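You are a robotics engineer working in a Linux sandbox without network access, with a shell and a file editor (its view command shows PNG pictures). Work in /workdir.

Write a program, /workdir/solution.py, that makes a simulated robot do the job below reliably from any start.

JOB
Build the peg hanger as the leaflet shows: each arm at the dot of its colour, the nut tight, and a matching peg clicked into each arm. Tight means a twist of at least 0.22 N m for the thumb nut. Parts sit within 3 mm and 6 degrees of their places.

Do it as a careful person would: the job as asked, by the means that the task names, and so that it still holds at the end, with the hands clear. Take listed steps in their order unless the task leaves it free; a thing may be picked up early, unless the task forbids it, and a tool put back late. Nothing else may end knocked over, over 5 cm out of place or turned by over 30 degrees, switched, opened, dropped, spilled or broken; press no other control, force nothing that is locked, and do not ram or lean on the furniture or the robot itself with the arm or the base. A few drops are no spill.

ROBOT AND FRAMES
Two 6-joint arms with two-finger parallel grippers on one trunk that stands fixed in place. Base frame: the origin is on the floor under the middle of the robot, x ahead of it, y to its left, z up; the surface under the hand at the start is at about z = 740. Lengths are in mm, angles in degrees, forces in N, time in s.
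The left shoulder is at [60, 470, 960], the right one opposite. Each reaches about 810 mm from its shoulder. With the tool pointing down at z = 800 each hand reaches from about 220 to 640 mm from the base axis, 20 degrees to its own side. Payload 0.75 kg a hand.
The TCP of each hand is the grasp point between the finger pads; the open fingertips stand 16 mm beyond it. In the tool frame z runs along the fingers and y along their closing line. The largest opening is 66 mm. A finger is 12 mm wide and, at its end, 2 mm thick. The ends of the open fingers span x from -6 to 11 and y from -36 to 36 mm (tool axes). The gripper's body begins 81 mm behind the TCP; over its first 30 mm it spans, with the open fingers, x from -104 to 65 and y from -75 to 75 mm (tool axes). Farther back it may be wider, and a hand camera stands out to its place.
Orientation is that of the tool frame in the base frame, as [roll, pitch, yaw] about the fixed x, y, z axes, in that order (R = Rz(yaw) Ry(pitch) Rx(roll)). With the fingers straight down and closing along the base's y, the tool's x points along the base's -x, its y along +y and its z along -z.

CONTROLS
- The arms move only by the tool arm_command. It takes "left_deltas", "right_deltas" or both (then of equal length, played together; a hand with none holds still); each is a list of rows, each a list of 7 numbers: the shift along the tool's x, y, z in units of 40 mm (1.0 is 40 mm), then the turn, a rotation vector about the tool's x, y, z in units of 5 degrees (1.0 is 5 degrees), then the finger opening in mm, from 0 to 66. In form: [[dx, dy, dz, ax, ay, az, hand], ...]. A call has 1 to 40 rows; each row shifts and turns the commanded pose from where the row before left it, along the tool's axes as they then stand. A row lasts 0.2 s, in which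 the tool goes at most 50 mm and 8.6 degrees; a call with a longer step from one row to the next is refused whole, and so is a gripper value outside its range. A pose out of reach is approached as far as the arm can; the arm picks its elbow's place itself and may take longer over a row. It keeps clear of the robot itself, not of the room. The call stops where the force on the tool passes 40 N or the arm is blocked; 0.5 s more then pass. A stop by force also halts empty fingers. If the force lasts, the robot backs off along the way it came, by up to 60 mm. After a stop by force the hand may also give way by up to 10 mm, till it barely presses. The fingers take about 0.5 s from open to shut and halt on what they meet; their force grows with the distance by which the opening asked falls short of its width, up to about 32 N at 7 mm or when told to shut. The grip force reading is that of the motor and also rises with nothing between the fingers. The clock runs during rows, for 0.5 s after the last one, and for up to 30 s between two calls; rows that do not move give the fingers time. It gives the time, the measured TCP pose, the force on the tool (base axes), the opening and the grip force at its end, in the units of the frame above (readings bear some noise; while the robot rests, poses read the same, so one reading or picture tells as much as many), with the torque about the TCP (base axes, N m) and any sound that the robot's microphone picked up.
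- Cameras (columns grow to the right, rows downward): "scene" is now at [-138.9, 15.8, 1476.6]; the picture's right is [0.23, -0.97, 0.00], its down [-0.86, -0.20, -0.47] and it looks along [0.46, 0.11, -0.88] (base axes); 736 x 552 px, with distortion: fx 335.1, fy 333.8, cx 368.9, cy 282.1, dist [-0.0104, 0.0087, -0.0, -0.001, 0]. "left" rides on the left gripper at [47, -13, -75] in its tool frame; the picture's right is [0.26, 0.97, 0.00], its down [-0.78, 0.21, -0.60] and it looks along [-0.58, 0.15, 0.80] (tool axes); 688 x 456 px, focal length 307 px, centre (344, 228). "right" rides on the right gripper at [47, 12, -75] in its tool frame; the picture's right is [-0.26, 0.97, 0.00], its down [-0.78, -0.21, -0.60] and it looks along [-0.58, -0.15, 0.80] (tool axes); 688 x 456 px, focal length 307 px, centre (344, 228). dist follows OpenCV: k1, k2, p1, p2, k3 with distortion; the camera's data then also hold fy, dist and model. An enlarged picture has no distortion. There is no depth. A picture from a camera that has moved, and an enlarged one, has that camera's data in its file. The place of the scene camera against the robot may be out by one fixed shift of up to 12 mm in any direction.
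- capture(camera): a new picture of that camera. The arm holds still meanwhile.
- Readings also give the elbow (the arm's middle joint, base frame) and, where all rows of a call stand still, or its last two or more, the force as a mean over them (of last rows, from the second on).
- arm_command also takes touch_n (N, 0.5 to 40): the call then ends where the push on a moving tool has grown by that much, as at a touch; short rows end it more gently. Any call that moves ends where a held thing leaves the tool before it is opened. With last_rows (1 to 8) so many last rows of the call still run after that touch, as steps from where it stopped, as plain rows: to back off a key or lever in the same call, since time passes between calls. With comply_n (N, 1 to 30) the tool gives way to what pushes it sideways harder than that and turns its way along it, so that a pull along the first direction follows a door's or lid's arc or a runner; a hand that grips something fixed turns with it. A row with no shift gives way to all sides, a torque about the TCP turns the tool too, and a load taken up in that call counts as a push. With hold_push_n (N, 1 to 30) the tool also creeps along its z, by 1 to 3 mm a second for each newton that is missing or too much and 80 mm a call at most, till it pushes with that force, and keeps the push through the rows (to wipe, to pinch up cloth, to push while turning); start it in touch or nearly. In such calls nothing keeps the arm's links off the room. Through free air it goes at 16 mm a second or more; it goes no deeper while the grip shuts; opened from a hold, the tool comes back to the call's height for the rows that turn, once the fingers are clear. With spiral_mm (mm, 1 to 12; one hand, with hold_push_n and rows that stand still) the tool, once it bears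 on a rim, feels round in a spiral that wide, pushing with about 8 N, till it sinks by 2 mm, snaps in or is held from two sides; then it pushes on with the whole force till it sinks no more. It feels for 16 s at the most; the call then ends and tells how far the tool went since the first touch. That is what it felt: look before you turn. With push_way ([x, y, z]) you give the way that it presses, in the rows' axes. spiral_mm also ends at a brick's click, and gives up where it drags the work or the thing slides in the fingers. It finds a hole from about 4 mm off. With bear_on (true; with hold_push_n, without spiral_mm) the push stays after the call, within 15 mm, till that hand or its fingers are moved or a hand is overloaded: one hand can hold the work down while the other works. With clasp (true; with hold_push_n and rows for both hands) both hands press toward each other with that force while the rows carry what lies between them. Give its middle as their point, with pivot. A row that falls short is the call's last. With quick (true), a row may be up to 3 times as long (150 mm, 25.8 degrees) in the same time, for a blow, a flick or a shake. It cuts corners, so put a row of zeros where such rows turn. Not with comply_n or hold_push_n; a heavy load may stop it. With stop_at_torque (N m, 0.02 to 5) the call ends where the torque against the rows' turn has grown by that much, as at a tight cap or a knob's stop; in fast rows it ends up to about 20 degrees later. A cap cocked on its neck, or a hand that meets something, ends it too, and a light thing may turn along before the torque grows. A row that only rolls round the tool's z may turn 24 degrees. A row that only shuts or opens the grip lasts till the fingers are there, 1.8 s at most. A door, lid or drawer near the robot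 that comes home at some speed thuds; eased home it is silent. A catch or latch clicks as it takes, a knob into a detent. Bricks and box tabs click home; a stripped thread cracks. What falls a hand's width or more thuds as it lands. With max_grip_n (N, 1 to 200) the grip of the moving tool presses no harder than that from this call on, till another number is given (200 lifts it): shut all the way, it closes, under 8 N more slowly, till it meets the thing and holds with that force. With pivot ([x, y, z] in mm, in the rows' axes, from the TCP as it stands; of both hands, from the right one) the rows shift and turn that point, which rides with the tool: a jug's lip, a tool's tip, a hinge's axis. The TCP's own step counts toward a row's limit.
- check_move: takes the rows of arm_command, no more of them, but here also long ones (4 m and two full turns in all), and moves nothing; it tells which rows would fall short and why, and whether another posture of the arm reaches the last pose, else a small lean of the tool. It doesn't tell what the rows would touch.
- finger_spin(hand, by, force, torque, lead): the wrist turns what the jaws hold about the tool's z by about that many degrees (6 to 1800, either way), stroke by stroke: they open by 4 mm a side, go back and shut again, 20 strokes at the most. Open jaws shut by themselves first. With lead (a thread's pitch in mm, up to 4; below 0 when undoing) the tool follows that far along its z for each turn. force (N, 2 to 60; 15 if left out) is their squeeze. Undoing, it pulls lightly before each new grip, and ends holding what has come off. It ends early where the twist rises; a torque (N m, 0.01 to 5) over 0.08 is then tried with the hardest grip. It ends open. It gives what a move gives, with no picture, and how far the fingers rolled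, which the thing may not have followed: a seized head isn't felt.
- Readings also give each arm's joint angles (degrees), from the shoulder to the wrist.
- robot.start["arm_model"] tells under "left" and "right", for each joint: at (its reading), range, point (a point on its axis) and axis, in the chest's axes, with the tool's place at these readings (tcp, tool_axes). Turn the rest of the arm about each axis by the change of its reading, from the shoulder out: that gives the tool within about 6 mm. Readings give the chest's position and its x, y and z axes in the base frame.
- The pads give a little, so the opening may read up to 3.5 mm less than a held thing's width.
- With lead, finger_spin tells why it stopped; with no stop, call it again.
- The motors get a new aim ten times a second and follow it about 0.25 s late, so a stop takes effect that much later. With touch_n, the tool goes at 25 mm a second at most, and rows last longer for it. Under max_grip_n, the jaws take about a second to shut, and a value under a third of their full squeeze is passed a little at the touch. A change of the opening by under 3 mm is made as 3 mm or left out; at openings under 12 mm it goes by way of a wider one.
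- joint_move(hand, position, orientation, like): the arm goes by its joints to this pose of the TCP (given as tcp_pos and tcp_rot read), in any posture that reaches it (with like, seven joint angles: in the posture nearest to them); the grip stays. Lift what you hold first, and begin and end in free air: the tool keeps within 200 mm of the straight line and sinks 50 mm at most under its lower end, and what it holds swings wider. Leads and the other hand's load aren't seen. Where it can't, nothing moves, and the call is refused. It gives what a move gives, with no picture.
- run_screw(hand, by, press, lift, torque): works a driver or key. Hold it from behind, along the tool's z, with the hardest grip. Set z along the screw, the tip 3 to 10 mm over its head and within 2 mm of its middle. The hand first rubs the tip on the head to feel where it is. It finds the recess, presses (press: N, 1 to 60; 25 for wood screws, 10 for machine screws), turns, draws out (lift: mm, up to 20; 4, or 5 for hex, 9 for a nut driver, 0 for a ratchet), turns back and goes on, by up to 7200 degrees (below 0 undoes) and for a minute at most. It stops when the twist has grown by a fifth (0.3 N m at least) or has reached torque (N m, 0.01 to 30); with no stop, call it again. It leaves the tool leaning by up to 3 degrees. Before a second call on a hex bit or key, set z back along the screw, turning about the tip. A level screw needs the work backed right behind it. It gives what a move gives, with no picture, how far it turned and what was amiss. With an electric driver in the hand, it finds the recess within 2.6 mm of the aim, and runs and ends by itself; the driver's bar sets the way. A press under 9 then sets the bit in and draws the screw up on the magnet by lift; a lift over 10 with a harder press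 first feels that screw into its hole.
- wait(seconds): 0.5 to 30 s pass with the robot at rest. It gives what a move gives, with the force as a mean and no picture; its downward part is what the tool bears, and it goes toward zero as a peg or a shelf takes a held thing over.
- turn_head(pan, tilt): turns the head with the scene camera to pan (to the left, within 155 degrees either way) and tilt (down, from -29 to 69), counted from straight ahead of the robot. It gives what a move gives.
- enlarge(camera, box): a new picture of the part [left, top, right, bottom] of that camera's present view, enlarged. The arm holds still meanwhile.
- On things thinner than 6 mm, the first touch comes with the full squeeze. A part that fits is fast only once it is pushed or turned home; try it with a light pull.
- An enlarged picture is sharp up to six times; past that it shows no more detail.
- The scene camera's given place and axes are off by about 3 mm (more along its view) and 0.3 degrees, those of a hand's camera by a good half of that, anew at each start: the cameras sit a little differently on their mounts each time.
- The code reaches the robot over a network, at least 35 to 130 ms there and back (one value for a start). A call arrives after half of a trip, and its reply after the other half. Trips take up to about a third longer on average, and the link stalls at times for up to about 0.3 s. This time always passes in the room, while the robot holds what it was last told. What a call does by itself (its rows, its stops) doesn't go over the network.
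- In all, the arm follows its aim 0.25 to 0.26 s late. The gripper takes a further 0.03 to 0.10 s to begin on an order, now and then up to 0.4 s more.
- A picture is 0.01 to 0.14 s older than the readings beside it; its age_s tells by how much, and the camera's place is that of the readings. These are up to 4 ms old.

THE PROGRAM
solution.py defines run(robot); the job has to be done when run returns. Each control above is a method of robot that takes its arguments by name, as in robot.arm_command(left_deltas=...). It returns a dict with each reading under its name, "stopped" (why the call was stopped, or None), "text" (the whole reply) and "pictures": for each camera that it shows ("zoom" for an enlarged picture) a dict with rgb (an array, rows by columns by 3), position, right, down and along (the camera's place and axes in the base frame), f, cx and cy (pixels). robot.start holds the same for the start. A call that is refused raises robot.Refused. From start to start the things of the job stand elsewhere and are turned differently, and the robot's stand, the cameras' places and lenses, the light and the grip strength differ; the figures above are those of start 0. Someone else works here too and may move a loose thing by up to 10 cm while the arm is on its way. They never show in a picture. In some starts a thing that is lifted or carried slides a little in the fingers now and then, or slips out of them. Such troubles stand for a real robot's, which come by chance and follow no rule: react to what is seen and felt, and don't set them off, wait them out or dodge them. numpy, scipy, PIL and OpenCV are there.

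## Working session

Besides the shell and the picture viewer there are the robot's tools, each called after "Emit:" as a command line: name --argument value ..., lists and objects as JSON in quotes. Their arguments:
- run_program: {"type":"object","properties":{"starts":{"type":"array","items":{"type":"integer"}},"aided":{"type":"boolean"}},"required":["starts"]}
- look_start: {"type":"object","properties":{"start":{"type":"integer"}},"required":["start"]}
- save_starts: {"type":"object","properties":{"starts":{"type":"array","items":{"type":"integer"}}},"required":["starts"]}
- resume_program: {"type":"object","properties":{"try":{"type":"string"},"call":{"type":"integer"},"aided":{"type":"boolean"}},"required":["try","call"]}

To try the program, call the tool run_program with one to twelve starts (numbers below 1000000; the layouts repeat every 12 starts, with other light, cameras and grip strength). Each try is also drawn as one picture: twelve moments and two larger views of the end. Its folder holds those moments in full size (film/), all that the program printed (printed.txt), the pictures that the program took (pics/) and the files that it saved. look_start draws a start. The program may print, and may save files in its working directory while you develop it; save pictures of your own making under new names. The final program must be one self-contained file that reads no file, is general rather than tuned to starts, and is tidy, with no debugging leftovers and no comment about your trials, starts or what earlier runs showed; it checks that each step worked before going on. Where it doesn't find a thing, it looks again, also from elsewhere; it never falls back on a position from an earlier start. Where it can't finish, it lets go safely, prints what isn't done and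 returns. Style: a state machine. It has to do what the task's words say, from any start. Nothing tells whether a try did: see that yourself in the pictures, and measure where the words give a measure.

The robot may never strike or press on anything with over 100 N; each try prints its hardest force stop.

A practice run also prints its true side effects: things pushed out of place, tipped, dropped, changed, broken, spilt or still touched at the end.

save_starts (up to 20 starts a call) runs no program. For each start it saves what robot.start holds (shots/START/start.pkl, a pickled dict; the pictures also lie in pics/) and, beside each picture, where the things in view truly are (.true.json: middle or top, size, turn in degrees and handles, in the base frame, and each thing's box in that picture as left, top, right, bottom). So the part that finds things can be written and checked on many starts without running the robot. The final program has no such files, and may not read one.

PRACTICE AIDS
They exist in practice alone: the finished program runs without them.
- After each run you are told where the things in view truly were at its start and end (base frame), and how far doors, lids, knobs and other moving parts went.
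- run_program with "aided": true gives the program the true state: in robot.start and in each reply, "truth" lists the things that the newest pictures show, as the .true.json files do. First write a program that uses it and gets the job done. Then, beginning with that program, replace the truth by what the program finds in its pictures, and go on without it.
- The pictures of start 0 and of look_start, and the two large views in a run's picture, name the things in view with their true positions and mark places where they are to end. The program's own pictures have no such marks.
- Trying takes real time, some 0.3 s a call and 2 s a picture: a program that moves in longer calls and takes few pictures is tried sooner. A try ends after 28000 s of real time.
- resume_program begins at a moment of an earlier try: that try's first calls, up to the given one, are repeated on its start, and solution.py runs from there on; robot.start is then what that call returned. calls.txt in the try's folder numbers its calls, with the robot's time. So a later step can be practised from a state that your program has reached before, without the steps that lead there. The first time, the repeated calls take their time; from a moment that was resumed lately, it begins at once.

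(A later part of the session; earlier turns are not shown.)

```bash
cd /workdir; cat src/00_head.py src/10_vision.py src/15_gripper.py
```

```text
"""Build the peg hanger with two soft arms, guided by model-based vision."""
import copy
import itertools

import cv2
import numpy as np
from scipy.spatial import ConvexHull
from scipy.spatial.transform import Rotation


# ---------------------------------------------------------------- rigid motions (mm, degrees)

def sin(angle):
    return np.sin(np.radians(angle))


def cos(angle):
    return np.cos(np.radians(angle))


def wrap(angle):
    return (angle + 180) % 360 - 180


def bearing(v):
    return np.degrees(np.arctan2(v[1], v[0]))


def norm(v):
    return float(np.linalg.norm(v))


def unit(v):
    return np.asarray(v, float) / np.maximum(np.linalg.norm(v, axis=-1, keepdims=True), 1e-9)


def angle_between(a, b):
    return np.degrees(np.arccos(np.clip(unit(a) @ unit(b), -1, 1)))


def rot(vector):
    return cv2.Rodrigues(np.radians(np.asarray(vector, float)))[0]


def unrot(matrix):
    return np.degrees(Rotation.from_matrix(matrix).as_rotvec())


def rot_x(angle):
    return rot([angle, 0, 0])


def rot_y(angle):
    return rot([0, angle, 0])


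def rot_z(angle):
    return rot([0, 0, angle])


def pose(rotation=None, position=(0, 0, 0)):
    frame = np.eye(4)
    if rotation is not None:
        frame[:3, :3] = rotation
    frame[:3, 3] = position
    return frame


def inverse(frame):
    return pose(frame[:3, :3].T, -frame[:3, :3].T @ frame[:3, 3])


def apply(frame, points):
    return np.asarray(points, float) @ frame[:3, :3].T + frame[:3, 3]


def apply_all(frames, points):
    return points @ np.swapaxes(frames[:, :3, :3], 1, 2) + frames[:, None, :3, 3]


def shifted(frame, shift):
    return pose(frame[:3, :3], frame[:3, 3] + shift)


def raised(frame, height):
    return shifted(frame, (0, 0, height))


def twist(frame):
    """Shift and rotation vector of a small motion."""
    return np.r_[frame[:3, 3], unrot(frame[:3, :3])]


def untwist(vector):
    return pose(rot(vector[3:]), vector[:3])


def heading(frame):
    return bearing(frame[:3, 0])


def lean_of(frame):
    return angle_between(frame[:3, 2], UP)


def upright(yaw, position):
    return pose(rot_z(yaw), position)


def turn_onto(a, b):
    """The smallest rotation that takes direction a to direction b."""
    return rot(unit(np.cross(a, b)) * angle_between(a, b))


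def about(frame, sigmas):
    """The covariance of a part's pose whose six errors are independent in a frame given in the part's axes."""
    axes = frame[:3, :3]
    carry = np.block([[axes, np.radians(np.cross(frame[:3, 3], axes.T).T)], [np.zeros((3, 3)), axes]])
    return carry @ np.diag(np.square(sigmas)) @ carry.T


UP = np.array([0.0, 0.0, 1.0])


# ---------------------------------------------------------------- pictures

def ramp(value, low, high):
    return np.clip((value - low) / (high - low), 0, 1)


def colour_map(rgb, colour):
    """How surely each pixel has the named colour, from 0 to 1."""
    hsv = cv2.cvtColor(rgb, cv2.COLOR_RGB2HSV)
    hue, saturation, value = hsv[..., 0], hsv[..., 1], hsv[..., 2]
    if colour == "dark":
        return ramp(value / np.percentile(value[::4, ::4], 65), 0.7, 0.56) * ramp(saturation, 0.4, 0.3)
    low, high, least = HUES[colour]
    off_centre = np.abs(wrap(hue - (low + high) / 2)) - (high - low) / 2
    if colour == "yellow":
        least = np.interp(hue, (low, 60), (0.53, least))
    return ramp(off_centre, 3, -3) * ramp(saturation, least - 0.05, least + 0.05) * ramp(saturation * value, 10, 18)


HUES = {"red": (-18, 15, 0.33), "yellow": (39, 72, 0.245), "green": (82, 162, 0.26),
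        "teal": (166, 198, 0.33), "blue": (202, 242, 0.32)}


class View:
    """A picture with its pinhole camera; `frame` is the camera's pose, which may be off by `doubt` millimetres."""

    def __init__(self, picture):
        self.rgb = cv2.GaussianBlur(picture["rgb"].astype(np.float32), (0, 0), 0.7)
        self.height, self.width = self.rgb.shape[:2]
        self.focal = np.array([picture["f"], picture.get("fy", picture["f"])], float)
        self.centre = np.array([picture["cx"], picture["cy"]], float) - 0.5
        axes = np.column_stack([picture["right"], picture["down"], picture["along"]])
        self.frame = pose(Rotation.from_matrix(axes).as_matrix(), picture["position"])
        self.maps, self.doubt = {}, 0.0

    def map(self, colour):
        if colour not in self.maps:
            self.maps[colour] = colour_map(self.rgb, colour).astype(np.float32)
        return self.maps[colour]

    def pixels(self, points):
        local = apply(inverse(self.frame), points)
        return self.centre + self.focal * local[..., :2] / np.maximum(local[..., 2:], 1)

    def rays(self, pixels):
        flat = (np.asarray(pixels, float) - self.centre) / self.focal
        return np.concatenate([flat, np.ones_like(flat[..., :1])], -1) @ self.frame[:3, :3].T

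    def on_plane(self, pixels, height):
        rays = self.rays(pixels)
        return self.eye + rays * (height - self.eye[2]) / np.minimum(rays[..., 2:], -1e-3)

    def inside(self, pixels, border=3):
        return np.all((pixels > border) & (pixels < np.array([self.width, self.height]) - 1 - border), -1)

    def scale(self, point):
        """Pixels per millimetre at a point."""
        return self.focal[0] / max((point - self.eye) @ self.frame[:3, 2], 20)

    @property
    def eye(self):
        return self.frame[:3, 3]


def sample(image, pixels):
    pixels = pixels.astype(np.float32)
    return cv2.remap(image, pixels[..., 0], pixels[..., 1], cv2.INTER_LINEAR, borderMode=cv2.BORDER_REPLICATE)


# ---------------------------------------------------------------- shapes

class Solid:
    """A convex body, with points along its edges."""

    def __init__(self, corners, spacing=1.5):
        self.corners = np.asarray(corners, float)
        hull = ConvexHull(self.corners)
        self.planes = np.unique(hull.equations.round(5), axis=0)
        self.triangles = self.corners[hull.simplices]
        rows = []
        for face, (triangle, others) in enumerate(zip(hull.simplices, hull.neighbors)):
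            for skipped, other in enumerate(others):
                first, second = hull.equations[face, :3], hull.equations[other, :3]
                if other > face and first @ second < 0.9999:
                    a, b = self.corners[np.delete(triangle, skipped)]
                    count = max(1, round(norm(b - a) / spacing))
                    rows += [[a + (b - a) * (i + 0.5) / count, unit(b - a), first, second] for i in range(count)]
        self.edges = np.array(rows)

    def entry(self, eye, points):
        """Where each ray from the eye through a point enters the body (1 = at the point, inf = never)."""
        slopes = (points - eye) @ self.planes[:, :3].T
        slopes = np.where(np.abs(slopes) < 1e-9, 1e-9, slopes)
        crossings = -(self.planes[:, :3] @ eye + self.planes[:, 3]) / slopes
        enter = np.where(slopes < 0, crossings, -np.inf).max(1)
        leave = np.where(slopes > 0, crossings, np.inf).min(1)
        return np.where((enter < leave) & (leave > 0), enter, np.inf)

    def distance(self, points):
        """A lower bound of each point's distance from the body; negative inside."""
        return (points @ self.planes[:, :3].T + self.planes[:, 3]).max(-1)


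def circle(radius, height, centre=(0, 0), count=24):
    angles = np.arange(count) * 360 / count
    return np.column_stack([centre[0] + radius * cos(angles), centre[1] + radius * sin(angles), np.full(count, height)])


def lathe(profile, centre=(0, 0), count=24):
    """A round body through the given (radius, height) pairs."""
    return Solid(np.vstack([circle(radius, height, centre, count) for radius, height in profile]))


def box(xs, ys, zs, bevel=0.0):
    """A box whose top and bottom edges are bevelled."""
    corners = np.array(list(itertools.product(xs, ys, zs)), float)
    inward = np.sign(corners.mean(0) - corners) * bevel
    return Solid(np.vstack([corners + inward * keep for keep in ([0, 0, 1], [1, 1, 0])]))


def skin(solids, spacing):
    """Points spread over the surface of some bodies."""
    points = []
    for triangle in np.vstack([solid.triangles for solid in solids]):
        count = int(np.linalg.norm(triangle - np.roll(triangle, 1, 0), axis=1).max() / spacing) + 1
        first, second = np.triu_indices(count + 1)
        points.append(np.column_stack([first, second - first, count - second]) @ triangle / count)
    points = np.vstack([solid.corners for solid in solids] + points)
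    return points[np.unique(np.round(points / spacing), axis=0, return_index=True)[1]]


class Mark:
    """A closed level outline on a shape: a patch of a colour, or (colour None) any step in brightness."""

    def __init__(self, points, colour):
        self.points, self.colour = points, colour
        self.tangents = unit(np.roll(points, -1, 0) - np.roll(points, 1, 0))
        self.outward = np.cross(self.tangents, UP)


class Shape:
    """Convex bodies of one colour (None: their outline is not looked for) and the marks on them."""

    def __init__(self, solids, colour=None, marks=()):
        self.solids, self.colour, self.marks = solids, colour, list(marks)
        self.corners = np.vstack([solid.corners for solid in solids])
        self.middle = (self.corners.min(0) + self.corners.max(0)) / 2
        self.radius = np.linalg.norm(self.corners - self.middle, axis=1).max()

    def hides(self, eye, points, depth=1.0):
        hidden = np.zeros(len(points), bool)
        near = np.linalg.norm(np.cross(unit(points - eye), self.middle - eye), axis=1) < self.radius
        if near.any():
            hidden[near] = np.any([solid.entry(eye, points[near]) < depth for solid in self.solids], 0)
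        return hidden

    def distance(self, points):
        return np.min([solid.distance(points) for solid in self.solids], 0)

    def outlines(self, eye):
        """The visible outlines, each as points, tangents, outward directions and the colour inside."""
        found = []
        if self.colour:
            edges = np.vstack([solid.edges for solid in self.solids])
            sight = edges[:, 0] - eye
            edges = edges[(edges[:, 2] * sight).sum(1) * (edges[:, 3] * sight).sum(1) < 0]
            outward = unit(np.cross(edges[:, 1], edges[:, 0] - eye))
            outward *= np.sign((outward * (edges[:, 2] + edges[:, 3])).sum(1))[:, None]
            free = ~(self.hides(eye, edges[:, 0] + 0.15 * outward, 1e9) | self.hides(eye, edges[:, 0] + 0.7 * outward, 1e9))
            found.append((edges[free, 0], edges[free, 1], outward[free], self.colour))
        for mark in self.marks:
            if eye[2] > mark.points[0, 2]:
                free = ~self.hides(eye, mark.points + 0.4 * mark.outward + 0.15 * UP)
                found.append((mark.points[free], mark.tangents[free], mark.outward[free], mark.colour))
        return found


def covered(view, points, blockers, depth=1.0):
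    """Which base-frame points lie behind (with a large depth: or in front of) one of the (shape, pose) pairs."""
    hidden = np.zeros(len(points), bool)
    for shape, frame in blockers:
        into = inverse(frame)
        hidden |= shape.hides(apply(into, view.eye), apply(into, points), depth)
    return hidden


# ---------------------------------------------------------------- fitting a shape to a picture

def find_edges(view, pixels, normals, colour, reach):
    """Search along each normal for the edge; returns its offset in pixels and whether there was one."""
    half = 4
    steps = np.arange(-reach - half, reach + half + 1)
    track = pixels[:, None] + normals[:, None] * steps[None, :, None]
    rgb = sample(view.rgb, track)
    middle = np.arange(half, len(steps) - half)
    if colour in HUES:
        value = sample(view.map(colour), track)
        strength = sum(value[:, middle - k] - value[:, middle + k] for k in (1, 2, 3)) / 3
    else:
        grey = np.log(rgb.sum(-1) + 40)
        brighter = sum(grey[:, middle + k] - grey[:, middle - k] for k in (1, 2))
        strength = np.minimum(1.8 * brighter if colour == "dark" else 2.5 * np.abs(brighter), 1.5)
    best = np.argmax(strength * (1 - 0.4 * np.abs(steps[middle]) / reach), 1)
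    rows = np.arange(len(pixels))
    found = strength[rows, best] > (0.55 if colour else 0.3)
    at = middle[best]
    for _ in range(2):
        window = rgb[rows[:, None], at[:, None] + np.arange(-3, 4)]
        contrast = window[:, 0] - window[:, -1]
        share = ((window - window[:, -1:]) * contrast[:, None]).sum(-1) / np.maximum((contrast ** 2).sum(-1), 1)[:, None]
        offset = steps[at] - 3.5 + np.clip(share, -0.2, 1.2).sum(1)
        at = np.clip(np.round(offset - steps[0]).astype(int), 3, len(steps) - 4)
    return offset, found & view.inside(pixels + normals * offset[:, None])


def visible_outlines(view, shape, frame, blockers):
    """The outlines that the picture should show: points, their pixels, pixel normals and lengths, and the colour."""
    for points, tangents, outward, colour in shape.outlines(apply(inverse(frame), view.eye)):
        placed = apply(frame, points)
        pixels = view.pixels(placed)
        keep = view.inside(pixels, 5) & ((placed - view.eye) @ view.frame[:3, 2] > 10)
        alike = [item for item in blockers if colour and item[0].colour == colour]
        keep &= ~covered(view, placed, blockers) & ~covered(view, apply(frame, points + 1.5 * outward), alike, 1e9)
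        if keep.any():
            points, pixels = points[keep], pixels[keep]
            along = view.pixels(apply(frame, points + 0.1 * tangents[keep])) - pixels
            normals = unit(np.column_stack([along[:, 1], -along[:, 0]]))
            outer = view.pixels(apply(frame, points + 0.1 * outward[keep])) - pixels
            normals *= np.sign((normals * outer).sum(1))[:, None]
            yield points, pixels, normals, np.linalg.norm(along, axis=1), colour


class Matches:
    """The points of a shape's outlines for which a picture shows an edge within `reach` millimetres."""

    def __init__(self, view, blockers, shape, frame, reach):
        self.view, self.scale = view, view.scale(apply(frame, shape.middle))
        self.noise = 0.35 + (0.05 + view.doubt / 3) * self.scale
        self.reach = int(np.clip((reach + view.doubt) * self.scale, 3, 45))
        rows, self.expected = [np.zeros((0, 8))], 0.0
        for points, pixels, normals, lengths, colour in visible_outlines(view, shape, frame, blockers):
            offsets, found = find_edges(view, pixels, normals, colour, self.reach)
            rows.append(np.column_stack([points, pixels + normals * offsets[:, None], normals, lengths / self.scale])[found])
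            self.expected += lengths.sum() / self.scale
        self.points, self.targets, self.normals, lengths = np.split(np.vstack(rows), [3, 5, 7], axis=1)
        self.lengths = lengths[:, 0]

    def misses(self, frame):
        return ((self.view.pixels(apply(frame, self.points)) - self.targets) * self.normals).sum(1)

    def equations(self, frame, narrowing):
        """The normal equations for a step of the pose; far edges count less as `narrowing` goes from 0 to 1."""
        miss, width = self.misses(frame), max(self.reach / 2 / 4 ** narrowing, self.noise)
        slopes = np.column_stack([(self.misses(frame @ untwist(step)) - miss) * 100 for step in np.eye(6) * 0.01])
        independent = min(len(miss), 30) * self.lengths / self.lengths.sum()
        weights = independent / self.noise ** 2 / (1 + (miss / (1.5 * width)) ** 2) ** 2
        return slopes.T @ (slopes * weights[:, None]), slopes.T @ (weights * miss)

    def agreeing(self, frame):
        return self.lengths[np.abs(self.misses(frame)) < 2 * self.noise + 0.1 * self.scale]


class Fit:
    """A fitted pose, its covariance, and how much of the expected outline agrees with it."""

    def __init__(self, frame, covariance, agreeing=(), expected=0.0):
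        self.frame, self.covariance, self.agreeing, self.expected = frame, covariance, agreeing, expected
        self.share, self.count = np.sum(agreeing) / max(expected, 1e-6), len(agreeing)

    def good(self, share=0.6, count=25):
        return self.share >= share and self.count >= count


def fit_shape(sights, shape, start, spread, reaches=(3.0, 1.5, 0.8, 0.5)):
    """Refine a pose until the shape's outlines lie on the edges in some (view, blockers) pairs.

    `spread` is the uncertainty of the starting pose, as six sigmas or a covariance in the shape's axes;
    `reaches` are the search distances of the rounds in millimetres.
    """
    spread = np.asarray(spread, float)
    stiffness = np.linalg.inv(spread) if spread.ndim == 2 else np.diag(spread ** -2.0)
    frame = start
    for reach in reaches:
        matches = [Matches(view, blockers, shape, frame, reach) for view, blockers in sights]
        useful = [match for match in matches if len(match.points) >= 8]
        expected = sum(match.expected for match in matches)
        if not useful:
            return Fit(start, np.linalg.inv(stiffness), (), expected)
        for narrowing in np.linspace(0, 1, 5):
            squares, pulls = zip(*(match.equations(frame, narrowing) for match in useful))
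            information = sum(squares) + stiffness
            frame = frame @ untwist(-np.linalg.solve(information, sum(pulls) + stiffness @ twist(inverse(start) @ frame)))
    return Fit(frame, np.linalg.inv(information), np.concatenate([match.agreeing(frame) for match in useful]), expected)


def paint(view, items, corner=(0, 0), size=None, zoom=1.0, colour=None):
    """A mask of the (shape, pose) pairs in a window of the picture; with a colour, of their marks of that colour."""
    mask = np.zeros((view.height, view.width) if size is None else (size[1], size[0]), np.float32)
    for shape, frame in items:
        patches = [mark.points for mark in shape.marks if mark.colour == colour] if colour else []
        for points in patches or [solid.corners for solid in shape.solids]:
            points = apply(frame, points)
            if ((points - view.eye) @ view.frame[:3, 2]).max() > 3:
                pixels = np.clip((view.pixels(points) - corner) * zoom, -3e4, 3e4)
                cv2.fillConvexPoly(mask, cv2.convexHull((pixels * 16).round().astype(np.int32)), 1, shift=4)
    return mask


class Evidence:
    """How much of a shape's silhouette has its colour in some pictures, leaving out the hands and look-alikes."""

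    def __init__(self, sights, shape):
        self.shape, self.layers = shape, []
        for view, blockers in sights:
            size = (view.width // 4, view.height // 4)
            layer = cv2.resize(view.map(shape.colour) - 0.4, size, interpolation=cv2.INTER_AREA)
            unclear = [item for item in blockers if item[0].colour in ("dark", shape.colour)]
            self.layers.append((view, size, layer * (1 - paint(view, unclear, size=size, zoom=0.25))))

    def __call__(self, frame):
        return sum((paint(view, [(self.shape, frame)], size=size, zoom=0.25) * layer).sum()
                   for view, size, layer in self.layers)


def slide_search(view, shape, frame, reach, blockers=()):
    """Slide a shape across the picture by up to `reach` millimetres to where its colours are; gives pose and score."""
    middle = apply(frame, shape.middle)
    scale = view.scale(middle)
    zoom = min(1.0, 1.6 / scale)
    pixels = np.clip(view.pixels(apply(frame, shape.corners)), -100, np.array([view.width, view.height]) + 100)
    radius = int(reach * scale * zoom) + 1
    corner, size = pixels.min(0) - 4 / zoom, (np.ptp(pixels, axis=0) * zoom).astype(int) + 9
    wide_corner, wide_size = corner - radius / zoom, size + 2 * radius
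    warp = np.column_stack([np.eye(2) * zoom, -wide_corner * zoom])
    corners = apply(frame, shape.corners) - view.eye
    front = view.eye + unit(corners) * np.linalg.norm(corners, axis=1).min()
    unclear = [item for item in blockers if item[0].colour in ("dark", shape.colour) or covered(view, front, [item]).any()]
    seen = 1 - paint(view, unclear, wide_corner, wide_size, zoom)
    score, area = 0, 1.0
    for colour in [shape.colour] if shape.colour else {mark.colour for mark in shape.marks}:
        mask = paint(view, [(shape, frame)], corner, size, zoom, colour)
        evidence = cv2.warpAffine(view.map(colour) - 0.35, warp, tuple(wide_size.tolist())) * seen
        score = score + cv2.matchTemplate(evidence, 1.5 * mask - 0.5 * cv2.dilate(mask, np.ones((7, 7))), cv2.TM_CCORR)
        area += mask.sum()
    steps = np.arange(-radius, radius + 1)
    _, best, _, place = cv2.minMaxLoc(score / area - 0.03 * (steps[:, None] ** 2 + steps ** 2) / radius ** 2)
    ray = view.rays(view.pixels(middle) + (np.array(place) - radius) / zoom)
    return shifted(frame, view.eye + unit(ray) * norm(middle - view.eye) - middle), best


# ---------------------------------------------------------------- the gripper, in the tool frame

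PINCH = np.array([3.5, 0.0, 15.0])
WIDEST = 66.0


def tool_axes(azimuth, tilt):
    """Fingers leaning from straight down toward an azimuth, closing level, with the camera underneath."""
    return rot_z(azimuth) @ rot_y(180 - tilt)


def finger_shape(sign):
    sections = [(16.3, -1.5, 8.5, 0, 2), (-8, -11.5, 13.8, 2.7, 13.2), (-30, -20.5, 18.5, 5.2, 23.3),
                (-47, -28, 28.5, 7.1, 27.5), (-72, -19.5, 19.5, 8.2, 28.3)]
    corners = [[(x, sign * y, z) for x in sides[:2] for y in sides[2:]] for z, *sides in sections]
    return Shape([Solid(np.vstack(corners[first:last])) for first, last in ((0, 2), (1, 3), (2, 5))], "dark")


class Gripper:
    """The bodies of one hand, and points on them for collision checks; the first `tips` are on the fingertips."""

    FINGERS = {sign: finger_shape(sign) for sign in (1, -1)}

    def __init__(self, side):
        camera = 12.5 if side == "right" else -12.5
        camera = box((42, 64), (camera - 11, camera + 11), (-93, -70))
        bulk = [box((-20, 20), (-76, 76), (-99, -72)), box((-40, 45), (-23, 23), (-135, -85)),
                box((-36, 36), (-36, 36), (-235, -135)), box((-119, -40), (-24, 24), (-140, -93))]
        self.palm = Shape([camera] + bulk, "dark")
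        solids = self.FINGERS[1].solids
        tip, rest = np.vstack([solids[0].corners, skin(solids[:1], 3.5)]), skin(solids[1:], 9)
        groups = [(tip, 1), (tip * [1, -1, 1], -1), (rest, 1), (rest * [1, -1, 1], -1),
                  (np.vstack([skin([camera], 9), skin(bulk, 19)]), 0)]
        self.points = np.vstack([points for points, _ in groups])
        self.travel = np.vstack([np.tile([0, sign / 2, 0], (len(points), 1)) for points, sign in groups])
        self.tips = 2 * len(tip)

    def cloud(self, opening):
        return self.points + opening * self.travel

    def fingers(self, tool, opening):
        return [(shape, tool @ pose(None, (0, sign * opening / 2, 0))) for sign, shape in self.FINGERS.items()]

    def bodies(self, tool, opening):
        return self.fingers(tool, opening) + [(self.palm, tool)]


class Grip:
    """A way to hold a part: `frame` is the tool's pose in the part's frame. Only `precise` ones serve to fit it.

    `swivel` is how far the fingers can turn a lying part into line as they shut, ending in the grip `square`.
    """

    def __init__(self, point, axes, width, cost, play=12.0, precise=True, swivel=0):
        self.frame = pose(axes, np.asarray(point, float) - axes @ PINCH)
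        self.point, self.width, self.cost, self.precise = np.asarray(point, float), width, cost, precise
        self.opening, self.swivel, self.square = min(width + play, WIDEST), swivel, self

    def likeness(self, other):
        """2 for the same grip, 1 for one that comes from about the same way, else 0."""
        return int(self.square is other) + int(self.frame[:3, 2] @ other.frame[:3, 2] > cos(22))
```

```bash
cd /workdir; cat src/20_parts.py src/25_room.py src/30_links.py
```

```text
# ---------------------------------------------------------------- the parts, each in its own frame

TABLE, RACK_TOP = 740.0, 760.0
COLOURS = ("green", "red", "blue", "yellow")

# The hub's origin is the middle of its top face; slot k points 45 k degrees from its x.
HUB_TOP = 833.0
DOT_CIRCLE, DOT_RADIUS = 16.8, 4.65
STUD_TOP = 28.0
SLOT = np.array([24.45, 0.0, -14.0])
STAND_RADIUS, STAND_FLOOR, STAND_RIM = 127.0, -18.0, -14.0


def hub_shape(colours):
    core = Solid(apply(upright(22.5, (0, 0, 0)), np.vstack([circle(25.9, z, count=8) for z in (SLOT[2], -0.3)])))
    stud = lathe([(5.0, 0), (5.0, STUD_TOP)], count=12)
    dots = [Mark(circle(DOT_RADIUS, 0, DOT_CIRCLE * np.array([cos(45 * k), sin(45 * k)]), 16), colour)
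            for k, colour in enumerate(colours)]
    return Shape([core, stud], None, dots)


def stand_shape():
    """The stand with the hub's blocks, in the hub's frame."""
    half = np.array([(31.2, 5.55), (43.3, 5.55), (43.3, 17.9), (31.2, 12.9)])
    outline = np.vstack([half, (half * [1, -1]) @ rot_z(45)[:2, :2].T])
    block = np.vstack([np.column_stack([outline, np.full(len(outline), z)]) for z in (STAND_FLOOR, -0.5)])
    sector = np.array([(radius * cos(a), radius * sin(a), z) for radius in (103.5, STAND_RADIUS)
                       for a in (0, 7.5, 15, 22.5) for z in (-33, STAND_RIM)])
    return Shape([lathe([(STAND_RADIUS - 1, -33), (STAND_RADIUS - 1, STAND_FLOOR)], count=32)]
                 + [Solid(block @ rot_z(45 * k).T, 99) for k in range(8)]
                 + [Solid(sector @ rot_z(22.5 * k).T, 99) for k in range(16)])


class Thing:
    """A shape at a pose."""

    def __init__(self, shape, frame):
        self.shape, self.frame = shape, frame

    @property
    def middle(self):
        return apply(self.frame, self.shape.middle)

    @property
    def corners(self):
        return apply(self.frame, self.shape.corners)

    @property
    def item(self):
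        return self.shape, self.frame

    def loosely(self, frame, sigmas):
        """The covariance of a pose with these errors along and about the base axes, at the thing's middle."""
        return about(pose(frame[:3, :3].T, self.shape.middle), sigmas)


class Part(Thing):
    """A loose part. `rests` are the ways it can lie, the first being the right way up; `tip` goes in first.

    One that has toppled changes hands in one of the attitudes `airs`.
    """

    shapes = {}

    def __init__(self, colour, frame=None):
        key = (type(self), colour)
        if key not in self.shapes:
            self.shapes[key] = Shape(self.solids, colour)
        super().__init__(self.shapes[key], frame)
        self.colour, self.name = colour, f"{colour} {type(self).__name__.lower()}"

    @property
    def toppled(self):
        return lean_of(self.frame) > 45

    def bottom(self, frame):
        return apply(frame, self.shape.corners)[:, 2].min()

    def settled(self, frame):
        """Whether it lies on the table or stands in the rack, so that its height and lean are known."""
        return self.bottom(frame) < RACK_TOP - 4

    def askew(self, grip, yaw, roll):
        """A grip turned about the vertical and the lying part's length, and raised so that both fingers clear the ground."""
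        skewed, point = copy.copy(grip), apply(self.frame, grip.point)
        skewed.opening = min(grip.opening + 0.5 * abs(yaw) + 0.1 * abs(roll), WIDEST)
        axes = rot_z(yaw) @ rot(roll * self.frame[:3, :3] @ self.lengthwise)
        lift = max(self.bottom(self.frame) + 6.3 + skewed.opening / 2 * sin(abs(roll)) - point[2], 0)
        skewed.frame = inverse(self.frame) @ pose(axes, point - axes @ point + lift * UP) @ self.frame @ grip.frame
        return skewed

    def belied(self, view, frame, blockers):
        """Whether a picture rules out a pose that the outline alone would allow."""
        return False

    def laid(self, rest, yaw, place, height):
        """The pose in which it lies on a level surface with its middle over a place."""
        axes = rot_z(yaw) @ rest
        middle = axes @ self.shape.middle
        return pose(axes, (place[0] - middle[0], place[1] - middle[1], height - (self.shape.corners @ axes[2]).min()))


def uncrowded(solids, grips):
    """The grips, each made dearer where the fingers come close to a second body beside the one that they pinch."""
    gripper = Gripper("left")
    for grip in grips:
        fingers = apply(grip.frame, np.vstack([gripper.cloud(grip.width), gripper.cloud(grip.opening)]))
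        grip.cost += 1.6 * max(2.5 - sorted(solid.distance(fingers).min() for solid in solids)[1], 0)
    return grips


class Arm(Part):
    """Origin: the bottom of the head's back; x runs to the socket."""

    SOCKET = np.array([91.55, 0.0, 18.6])
    HEIGHT = 14.0
    solids = [box((0, 6.3), (-8.5, 8.5), (0, HEIGHT), 0.9), box((1, 86), (-4.96, 4.96), (0, HEIGHT), 0.9),
              lathe([(8.75, 0), (9.45, 0.7), (9.45, 17.9), (8.75, 18.6)], SOCKET[:2])]
    rests = [np.eye(3), rot_x(90), rot_x(-90), rot_y(-2.9) @ rot_x(180)]
    airs = [rot_x(roll) for roll in (45, -45, 90, -90)]
    points = skin(solids, 5)
    tip, lengthwise = np.array([4.0, 0.0, 0.0]), np.array([1.0, 0.0, 0.0])
    grips = uncrowded(solids, [
        *(Grip((x, 0, 7.2), tool_axes(flip, tilt), 10.0, cost + 0.8 * (tilt < 0), swivel=52)
          for x, cost in ((53, 0), (38, 0.5), (66, 1.2), (22, 2)) for tilt in range(-30, 71, 10) for flip in (0, 180)),
        *(Grip((3.25, 0, 12.6), tool_axes(0, tilt), 17.0, 1.5, play=9, swivel=14)
          for tilt in (*range(24, 50, 4), *range(50, 68, 2))),
        *(Grip((91.55, 0, 11), tool_axes(azimuth, tilt), 18.9, 2.5, precise=False)
          for azimuth in range(0, 360, 15) for tilt in (15, 35, 48, 58) if abs(sin(azimuth)) < 0.8),
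        *(Grip((x, 0, 7), rot_x(roll) @ tool_axes(flip, tilt), width, 1, precise=False, swivel=40)
          for roll, width in ((90, HEIGHT), (-90, HEIGHT), (180, 10.0))
          for x in (28, 66) for flip in (0, 180) for tilt in range(-30, 61, 15))])

    def belied(self, view, frame, blockers):
        """The socket shows a dark hole from above and none from below."""
        for height, side in ((self.SOCKET[2], 1), (0, -1)):
            rings = apply(frame, [circle(radius, height, self.SOCKET[:2], 8) for radius in (0.8, 2.2, 7, 11)])
            facing = side * unit(view.eye - rings[0, 0]) @ frame[:3, 2] > 0.55
            if facing and view.inside(view.pixels(rings)).all() and not covered(view, np.vstack(rings), blockers).any():
                light = sample(view.rgb, view.pixels(rings)).sum(-1)
                return (np.percentile(light[:2], 25) < 0.8 * np.median(light[2])) != (side > 0)
        return False


class Peg(Part):
    """Origin: under the collar; x runs across the jaws."""

    PIN = 9.0
    solids = [Solid([(sx * (half - bx), sy * (6.05 - by), z - (bz if z == 60 else 0))
                     for half, z in ((7.62, 4), (7.07, 46.8), (3.12, 60)) for sx in (1, -1) for sy in (1, -1)
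                     for bx, by, bz in ((0.4, 0, 0.4), (0, 0.4, 0.4), (0.4, 0.4, 0))]),
              lathe([(8, 0), (8, 3.2), (7.2, 4)], count=20),
              lathe([(2.3, -PIN), (3.2, 1 - PIN), (3.2, 0.5)], count=12)]
    rests = [np.eye(3), rot_y(-2.5) @ rot_z(-90) @ rot_x(-90), rot_y(91.5)]
    airs = [np.eye(3)] + [rot_x(lean) @ rot_z(spin) for lean in (35, 70) for spin in range(0, 360, 90)]
    points = skin(solids, 5)
    tip, lengthwise = np.array([0.0, 0.0, -PIN]), UP
    grips = [Grip(rot_z(azimuth + flip) @ (0.8, 0, z), tool_axes(azimuth + flip, tilt), width, cost,
                  precise=tilt <= 90, swivel=40)
             for azimuth, z, width, cost in ((0, 50, 12.1, 0.6), (0, 32, 12.1, 0), (0, 20, 12.1, 0.2),
                                             (90, 41, 14.4, 0.2), (90, 20, 15.0, 0))
             for flip in (0, 180) for tilt in (10, 20, 30, 38, 46, 54, 62, 69, 76, 83, 90, 102, 114, 126, 138)]


class Disc(Part):
    """Origin: the middle of its underside."""

    HEIGHT = 9.0
    solids = [lathe([(29.1, 0), (29.5, 0.4), (29.5, HEIGHT - 0.4), (29.1, HEIGHT)], count=48)]
    rests = [np.eye(3)]
    points = skin(solids, 6)
    tip = np.zeros(3)
    grips = [Grip((0, 0, 3.2 + 5 * sin(tilt)), tool_axes(azimuth, tilt), 59.0, tilt / 40)
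             for azimuth in range(0, 360, 15) for tilt in range(0, 56, 8)]


class Nut(Part):
    """Origin: the middle of its underside; a lobe lies on its x. It drops over the stud to `THREAD` above its place."""

    HEIGHT, THREAD, PITCH = 18.0, 9.4, 1.5
    solids = ([lathe([(12, 0), (12, 5)]), lathe([(16.15, 4.4), (16.15, 17.8)], count=16)]
              + [lathe([(5.7, 4.6), (5.7, 17.8)], (12.3 * cos(a), 12.3 * sin(a)), 16) for a in range(0, 360, 45)])
    rests = [np.eye(3)]
    points = skin(solids, 6)
    tip = np.zeros(3)
    grips = [Grip(rot_z(azimuth) @ (2, 0, 9), tool_axes(azimuth, tilt), 35.5, abs(tilt - 38) / 20)
             for azimuth in np.arange(22.5, 360, 45) for tilt in (15, 30, 38, 45, 52)]


# ---------------------------------------------------------------- obstacles

class Room:
    """Height maps, in millimetre cells, of some (shape, pose) pairs on the table, each grown by a margin."""

    CORNER, SIZE = np.array([100.0, -800.0]), np.array([1000, 1600])
    MARGINS = (1, 4, 14)

    def __init__(self, items):
        bodies = sorted((apply(frame, solid.corners) for shape, frame in items for solid in shape.solids),
                        key=lambda corners: corners[:, 2].max())
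        self.maps = [np.full(self.SIZE, TABLE + margin, np.float32) for margin in self.MARGINS]
        for corners in bodies:
            outline = cv2.convexHull(((corners[:, :2] - self.CORNER)[:, ::-1] * 16).round().astype(np.int32))
            for heights, margin in zip(self.maps, self.MARGINS):
                top = float(corners[:, 2].max() + margin)
                cv2.fillConvexPoly(heights, outline, top, shift=4)
                cv2.polylines(heights, [outline], True, top, 2 * margin - 1, shift=4)

    def height(self, points, level=0):
        cells = np.clip((points[..., :2] - self.CORNER + 0.5).astype(int), 0, self.SIZE - 1)
        return self.maps[level][cells[..., 0], cells[..., 1]]

    def clearance(self, points, level):
        """The least height of each set of points above the map of that level."""
        return (points[..., 2] - self.height(points, level)).min(-1)

    def hand_clearance(self, gripper, tools, opening):
        """The same for a gripper at work: its fingertips may come closer to things than the rest of it."""
        points = apply_all(np.reshape(tools, (-1, 4, 4)), gripper.cloud(opening))
        return np.minimum(self.clearance(points[:, :gripper.tips], 0), self.clearance(points[:, gripper.tips:], 1))


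# ---------------------------------------------------------------- the robot's geometry

def turns(axis, angles):
    """Rotations about the y (1) or z (2) axis, one for each angle."""
    a, b = (2, 0) if axis == 1 else (0, 1)
    matrices = np.zeros(np.shape(angles) + (3, 3))
    matrices[..., axis, axis] = 1
    matrices[..., a, a] = matrices[..., b, b] = cos(angles)
    matrices[..., b, a], matrices[..., a, b] = sin(angles), -sin(angles)
    return matrices


class Links:
    """The kinematics of one arm. Joints: waist, shoulder, elbow, forearm roll, wrist bend, wrist roll."""

    UPPER_ARM = np.array([59.5, 0, 300])
    FOREARM, HAND = 300.0, 199.7
    STRAIGHT = bearing(UPPER_ARM[[2, 0]])
    LOWEST = np.array([-150, -60, STRAIGHT + 18, -160, 12, -160])
    HIGHEST = np.array([150, 70, 150, 160, 116, 160])

    def __init__(self, side):
        self.sign = -1 if side == "left" else 1
        self.shoulder = np.array([60.0, -470.0 * self.sign, 960.0])

    def chain(self, angles):
        """The frames of the upper arm, the forearm, the wrist and the tool."""
        angles = np.asarray(angles, float)
        frames = np.zeros(angles.shape[:-1] + (4, 4, 4))
        frames[..., 3, 3] = 1
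        upper = turns(2, self.sign * angles[..., 0]) @ turns(1, angles[..., 1])
        fore = upper @ turns(1, angles[..., 2])
        wrist = fore @ turns(2, self.sign * angles[..., 3]) @ turns(1, angles[..., 4])
        tool = wrist @ turns(2, self.sign * angles[..., 5])
        place = self.shoulder
        for link, (axes, step) in enumerate([(upper, 0), (fore, upper @ self.UPPER_ARM),
                                             (wrist, fore[..., 2] * self.FOREARM), (tool, tool[..., 2] * self.HAND)]):
            place = place + step
            frames[..., link, :3, :3], frames[..., link, :3, 3] = axes, place
        return frames

    def forward(self, angles):
        return self.chain(angles)[..., 3, :, :]

    def jacobian(self, angles):
        """The TCP's shift (mm) and turn (degrees) for one degree of each joint."""
        upper, fore, wrist, tool = self.chain(angles)
        axes = np.array([self.sign * UP, upper[:3, 1], upper[:3, 1], self.sign * fore[:3, 2], wrist[:3, 1],
                         self.sign * tool[:3, 2]])
        pivots = np.array([upper, upper, fore, wrist, wrist, wrist])[:, :3, 3]
        return np.vstack([np.radians(np.cross(axes, tool[:3, 3] - pivots)).T, axes.T])

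    def solve(self, frames):
        """The joint angles for tool poses, with the elbow up and a positive wrist bend; nan out of reach."""
        frames = np.asarray(frames)
        x, y, z = np.moveaxis(frames[..., :3, 3] - self.HAND * frames[..., :3, 2] - self.shoulder, -1, 0)
        upper = norm(self.UPPER_ARM)
        closing = (x * x + y * y + z * z - upper ** 2 - self.FOREARM ** 2) / (2 * upper * self.FOREARM)
        bend = np.degrees(np.arccos(np.where(np.abs(closing) < 1, closing, np.nan)))
        waist = bearing((x, y))
        shoulder = (bearing((z, np.hypot(x, y))) - self.STRAIGHT
                    - bearing((upper + self.FOREARM * cos(bend), self.FOREARM * sin(bend))))
        fore = turns(2, waist) @ turns(1, shoulder + bend + self.STRAIGHT)
        hand = np.moveaxis(np.swapaxes(fore, -1, -2) @ frames[..., :3, :3], (-2, -1), (0, 1))
        return np.stack([self.sign * waist, shoulder, bend + self.STRAIGHT, self.sign * bearing(hand[:, 2]),
                         np.degrees(np.arccos(np.clip(hand[2, 2], -1, 1))),
                         self.sign * bearing((-hand[2, 0], hand[2, 1]))], -1)

    def room(self, angles):
        """The degrees left to the nearest joint limit; negative beyond one or out of reach."""
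        return np.nan_to_num(np.minimum(angles - self.LOWEST, self.HIGHEST - angles).min(-1), nan=-90)

    def lag(self, angles, direction):
        """How far the motors' aim has to lead the joints, against gravity and friction, to move them that way."""
        upper, fore, wrist, _ = self.chain(angles)[:, :2, 3]
        load = (norm(fore - upper) * np.sign(angles[1] + self.STRAIGHT) + norm(wrist - upper)) / 1000
        middle = np.array([0, 0.07 - 2.4 * load, -0.1, 0, -0.2, 0])
        width = np.array([0.15, 0.48 + 0.9 * load, 0.45, 0.15, 0.22, 0.15])
        return middle + width * direction
```

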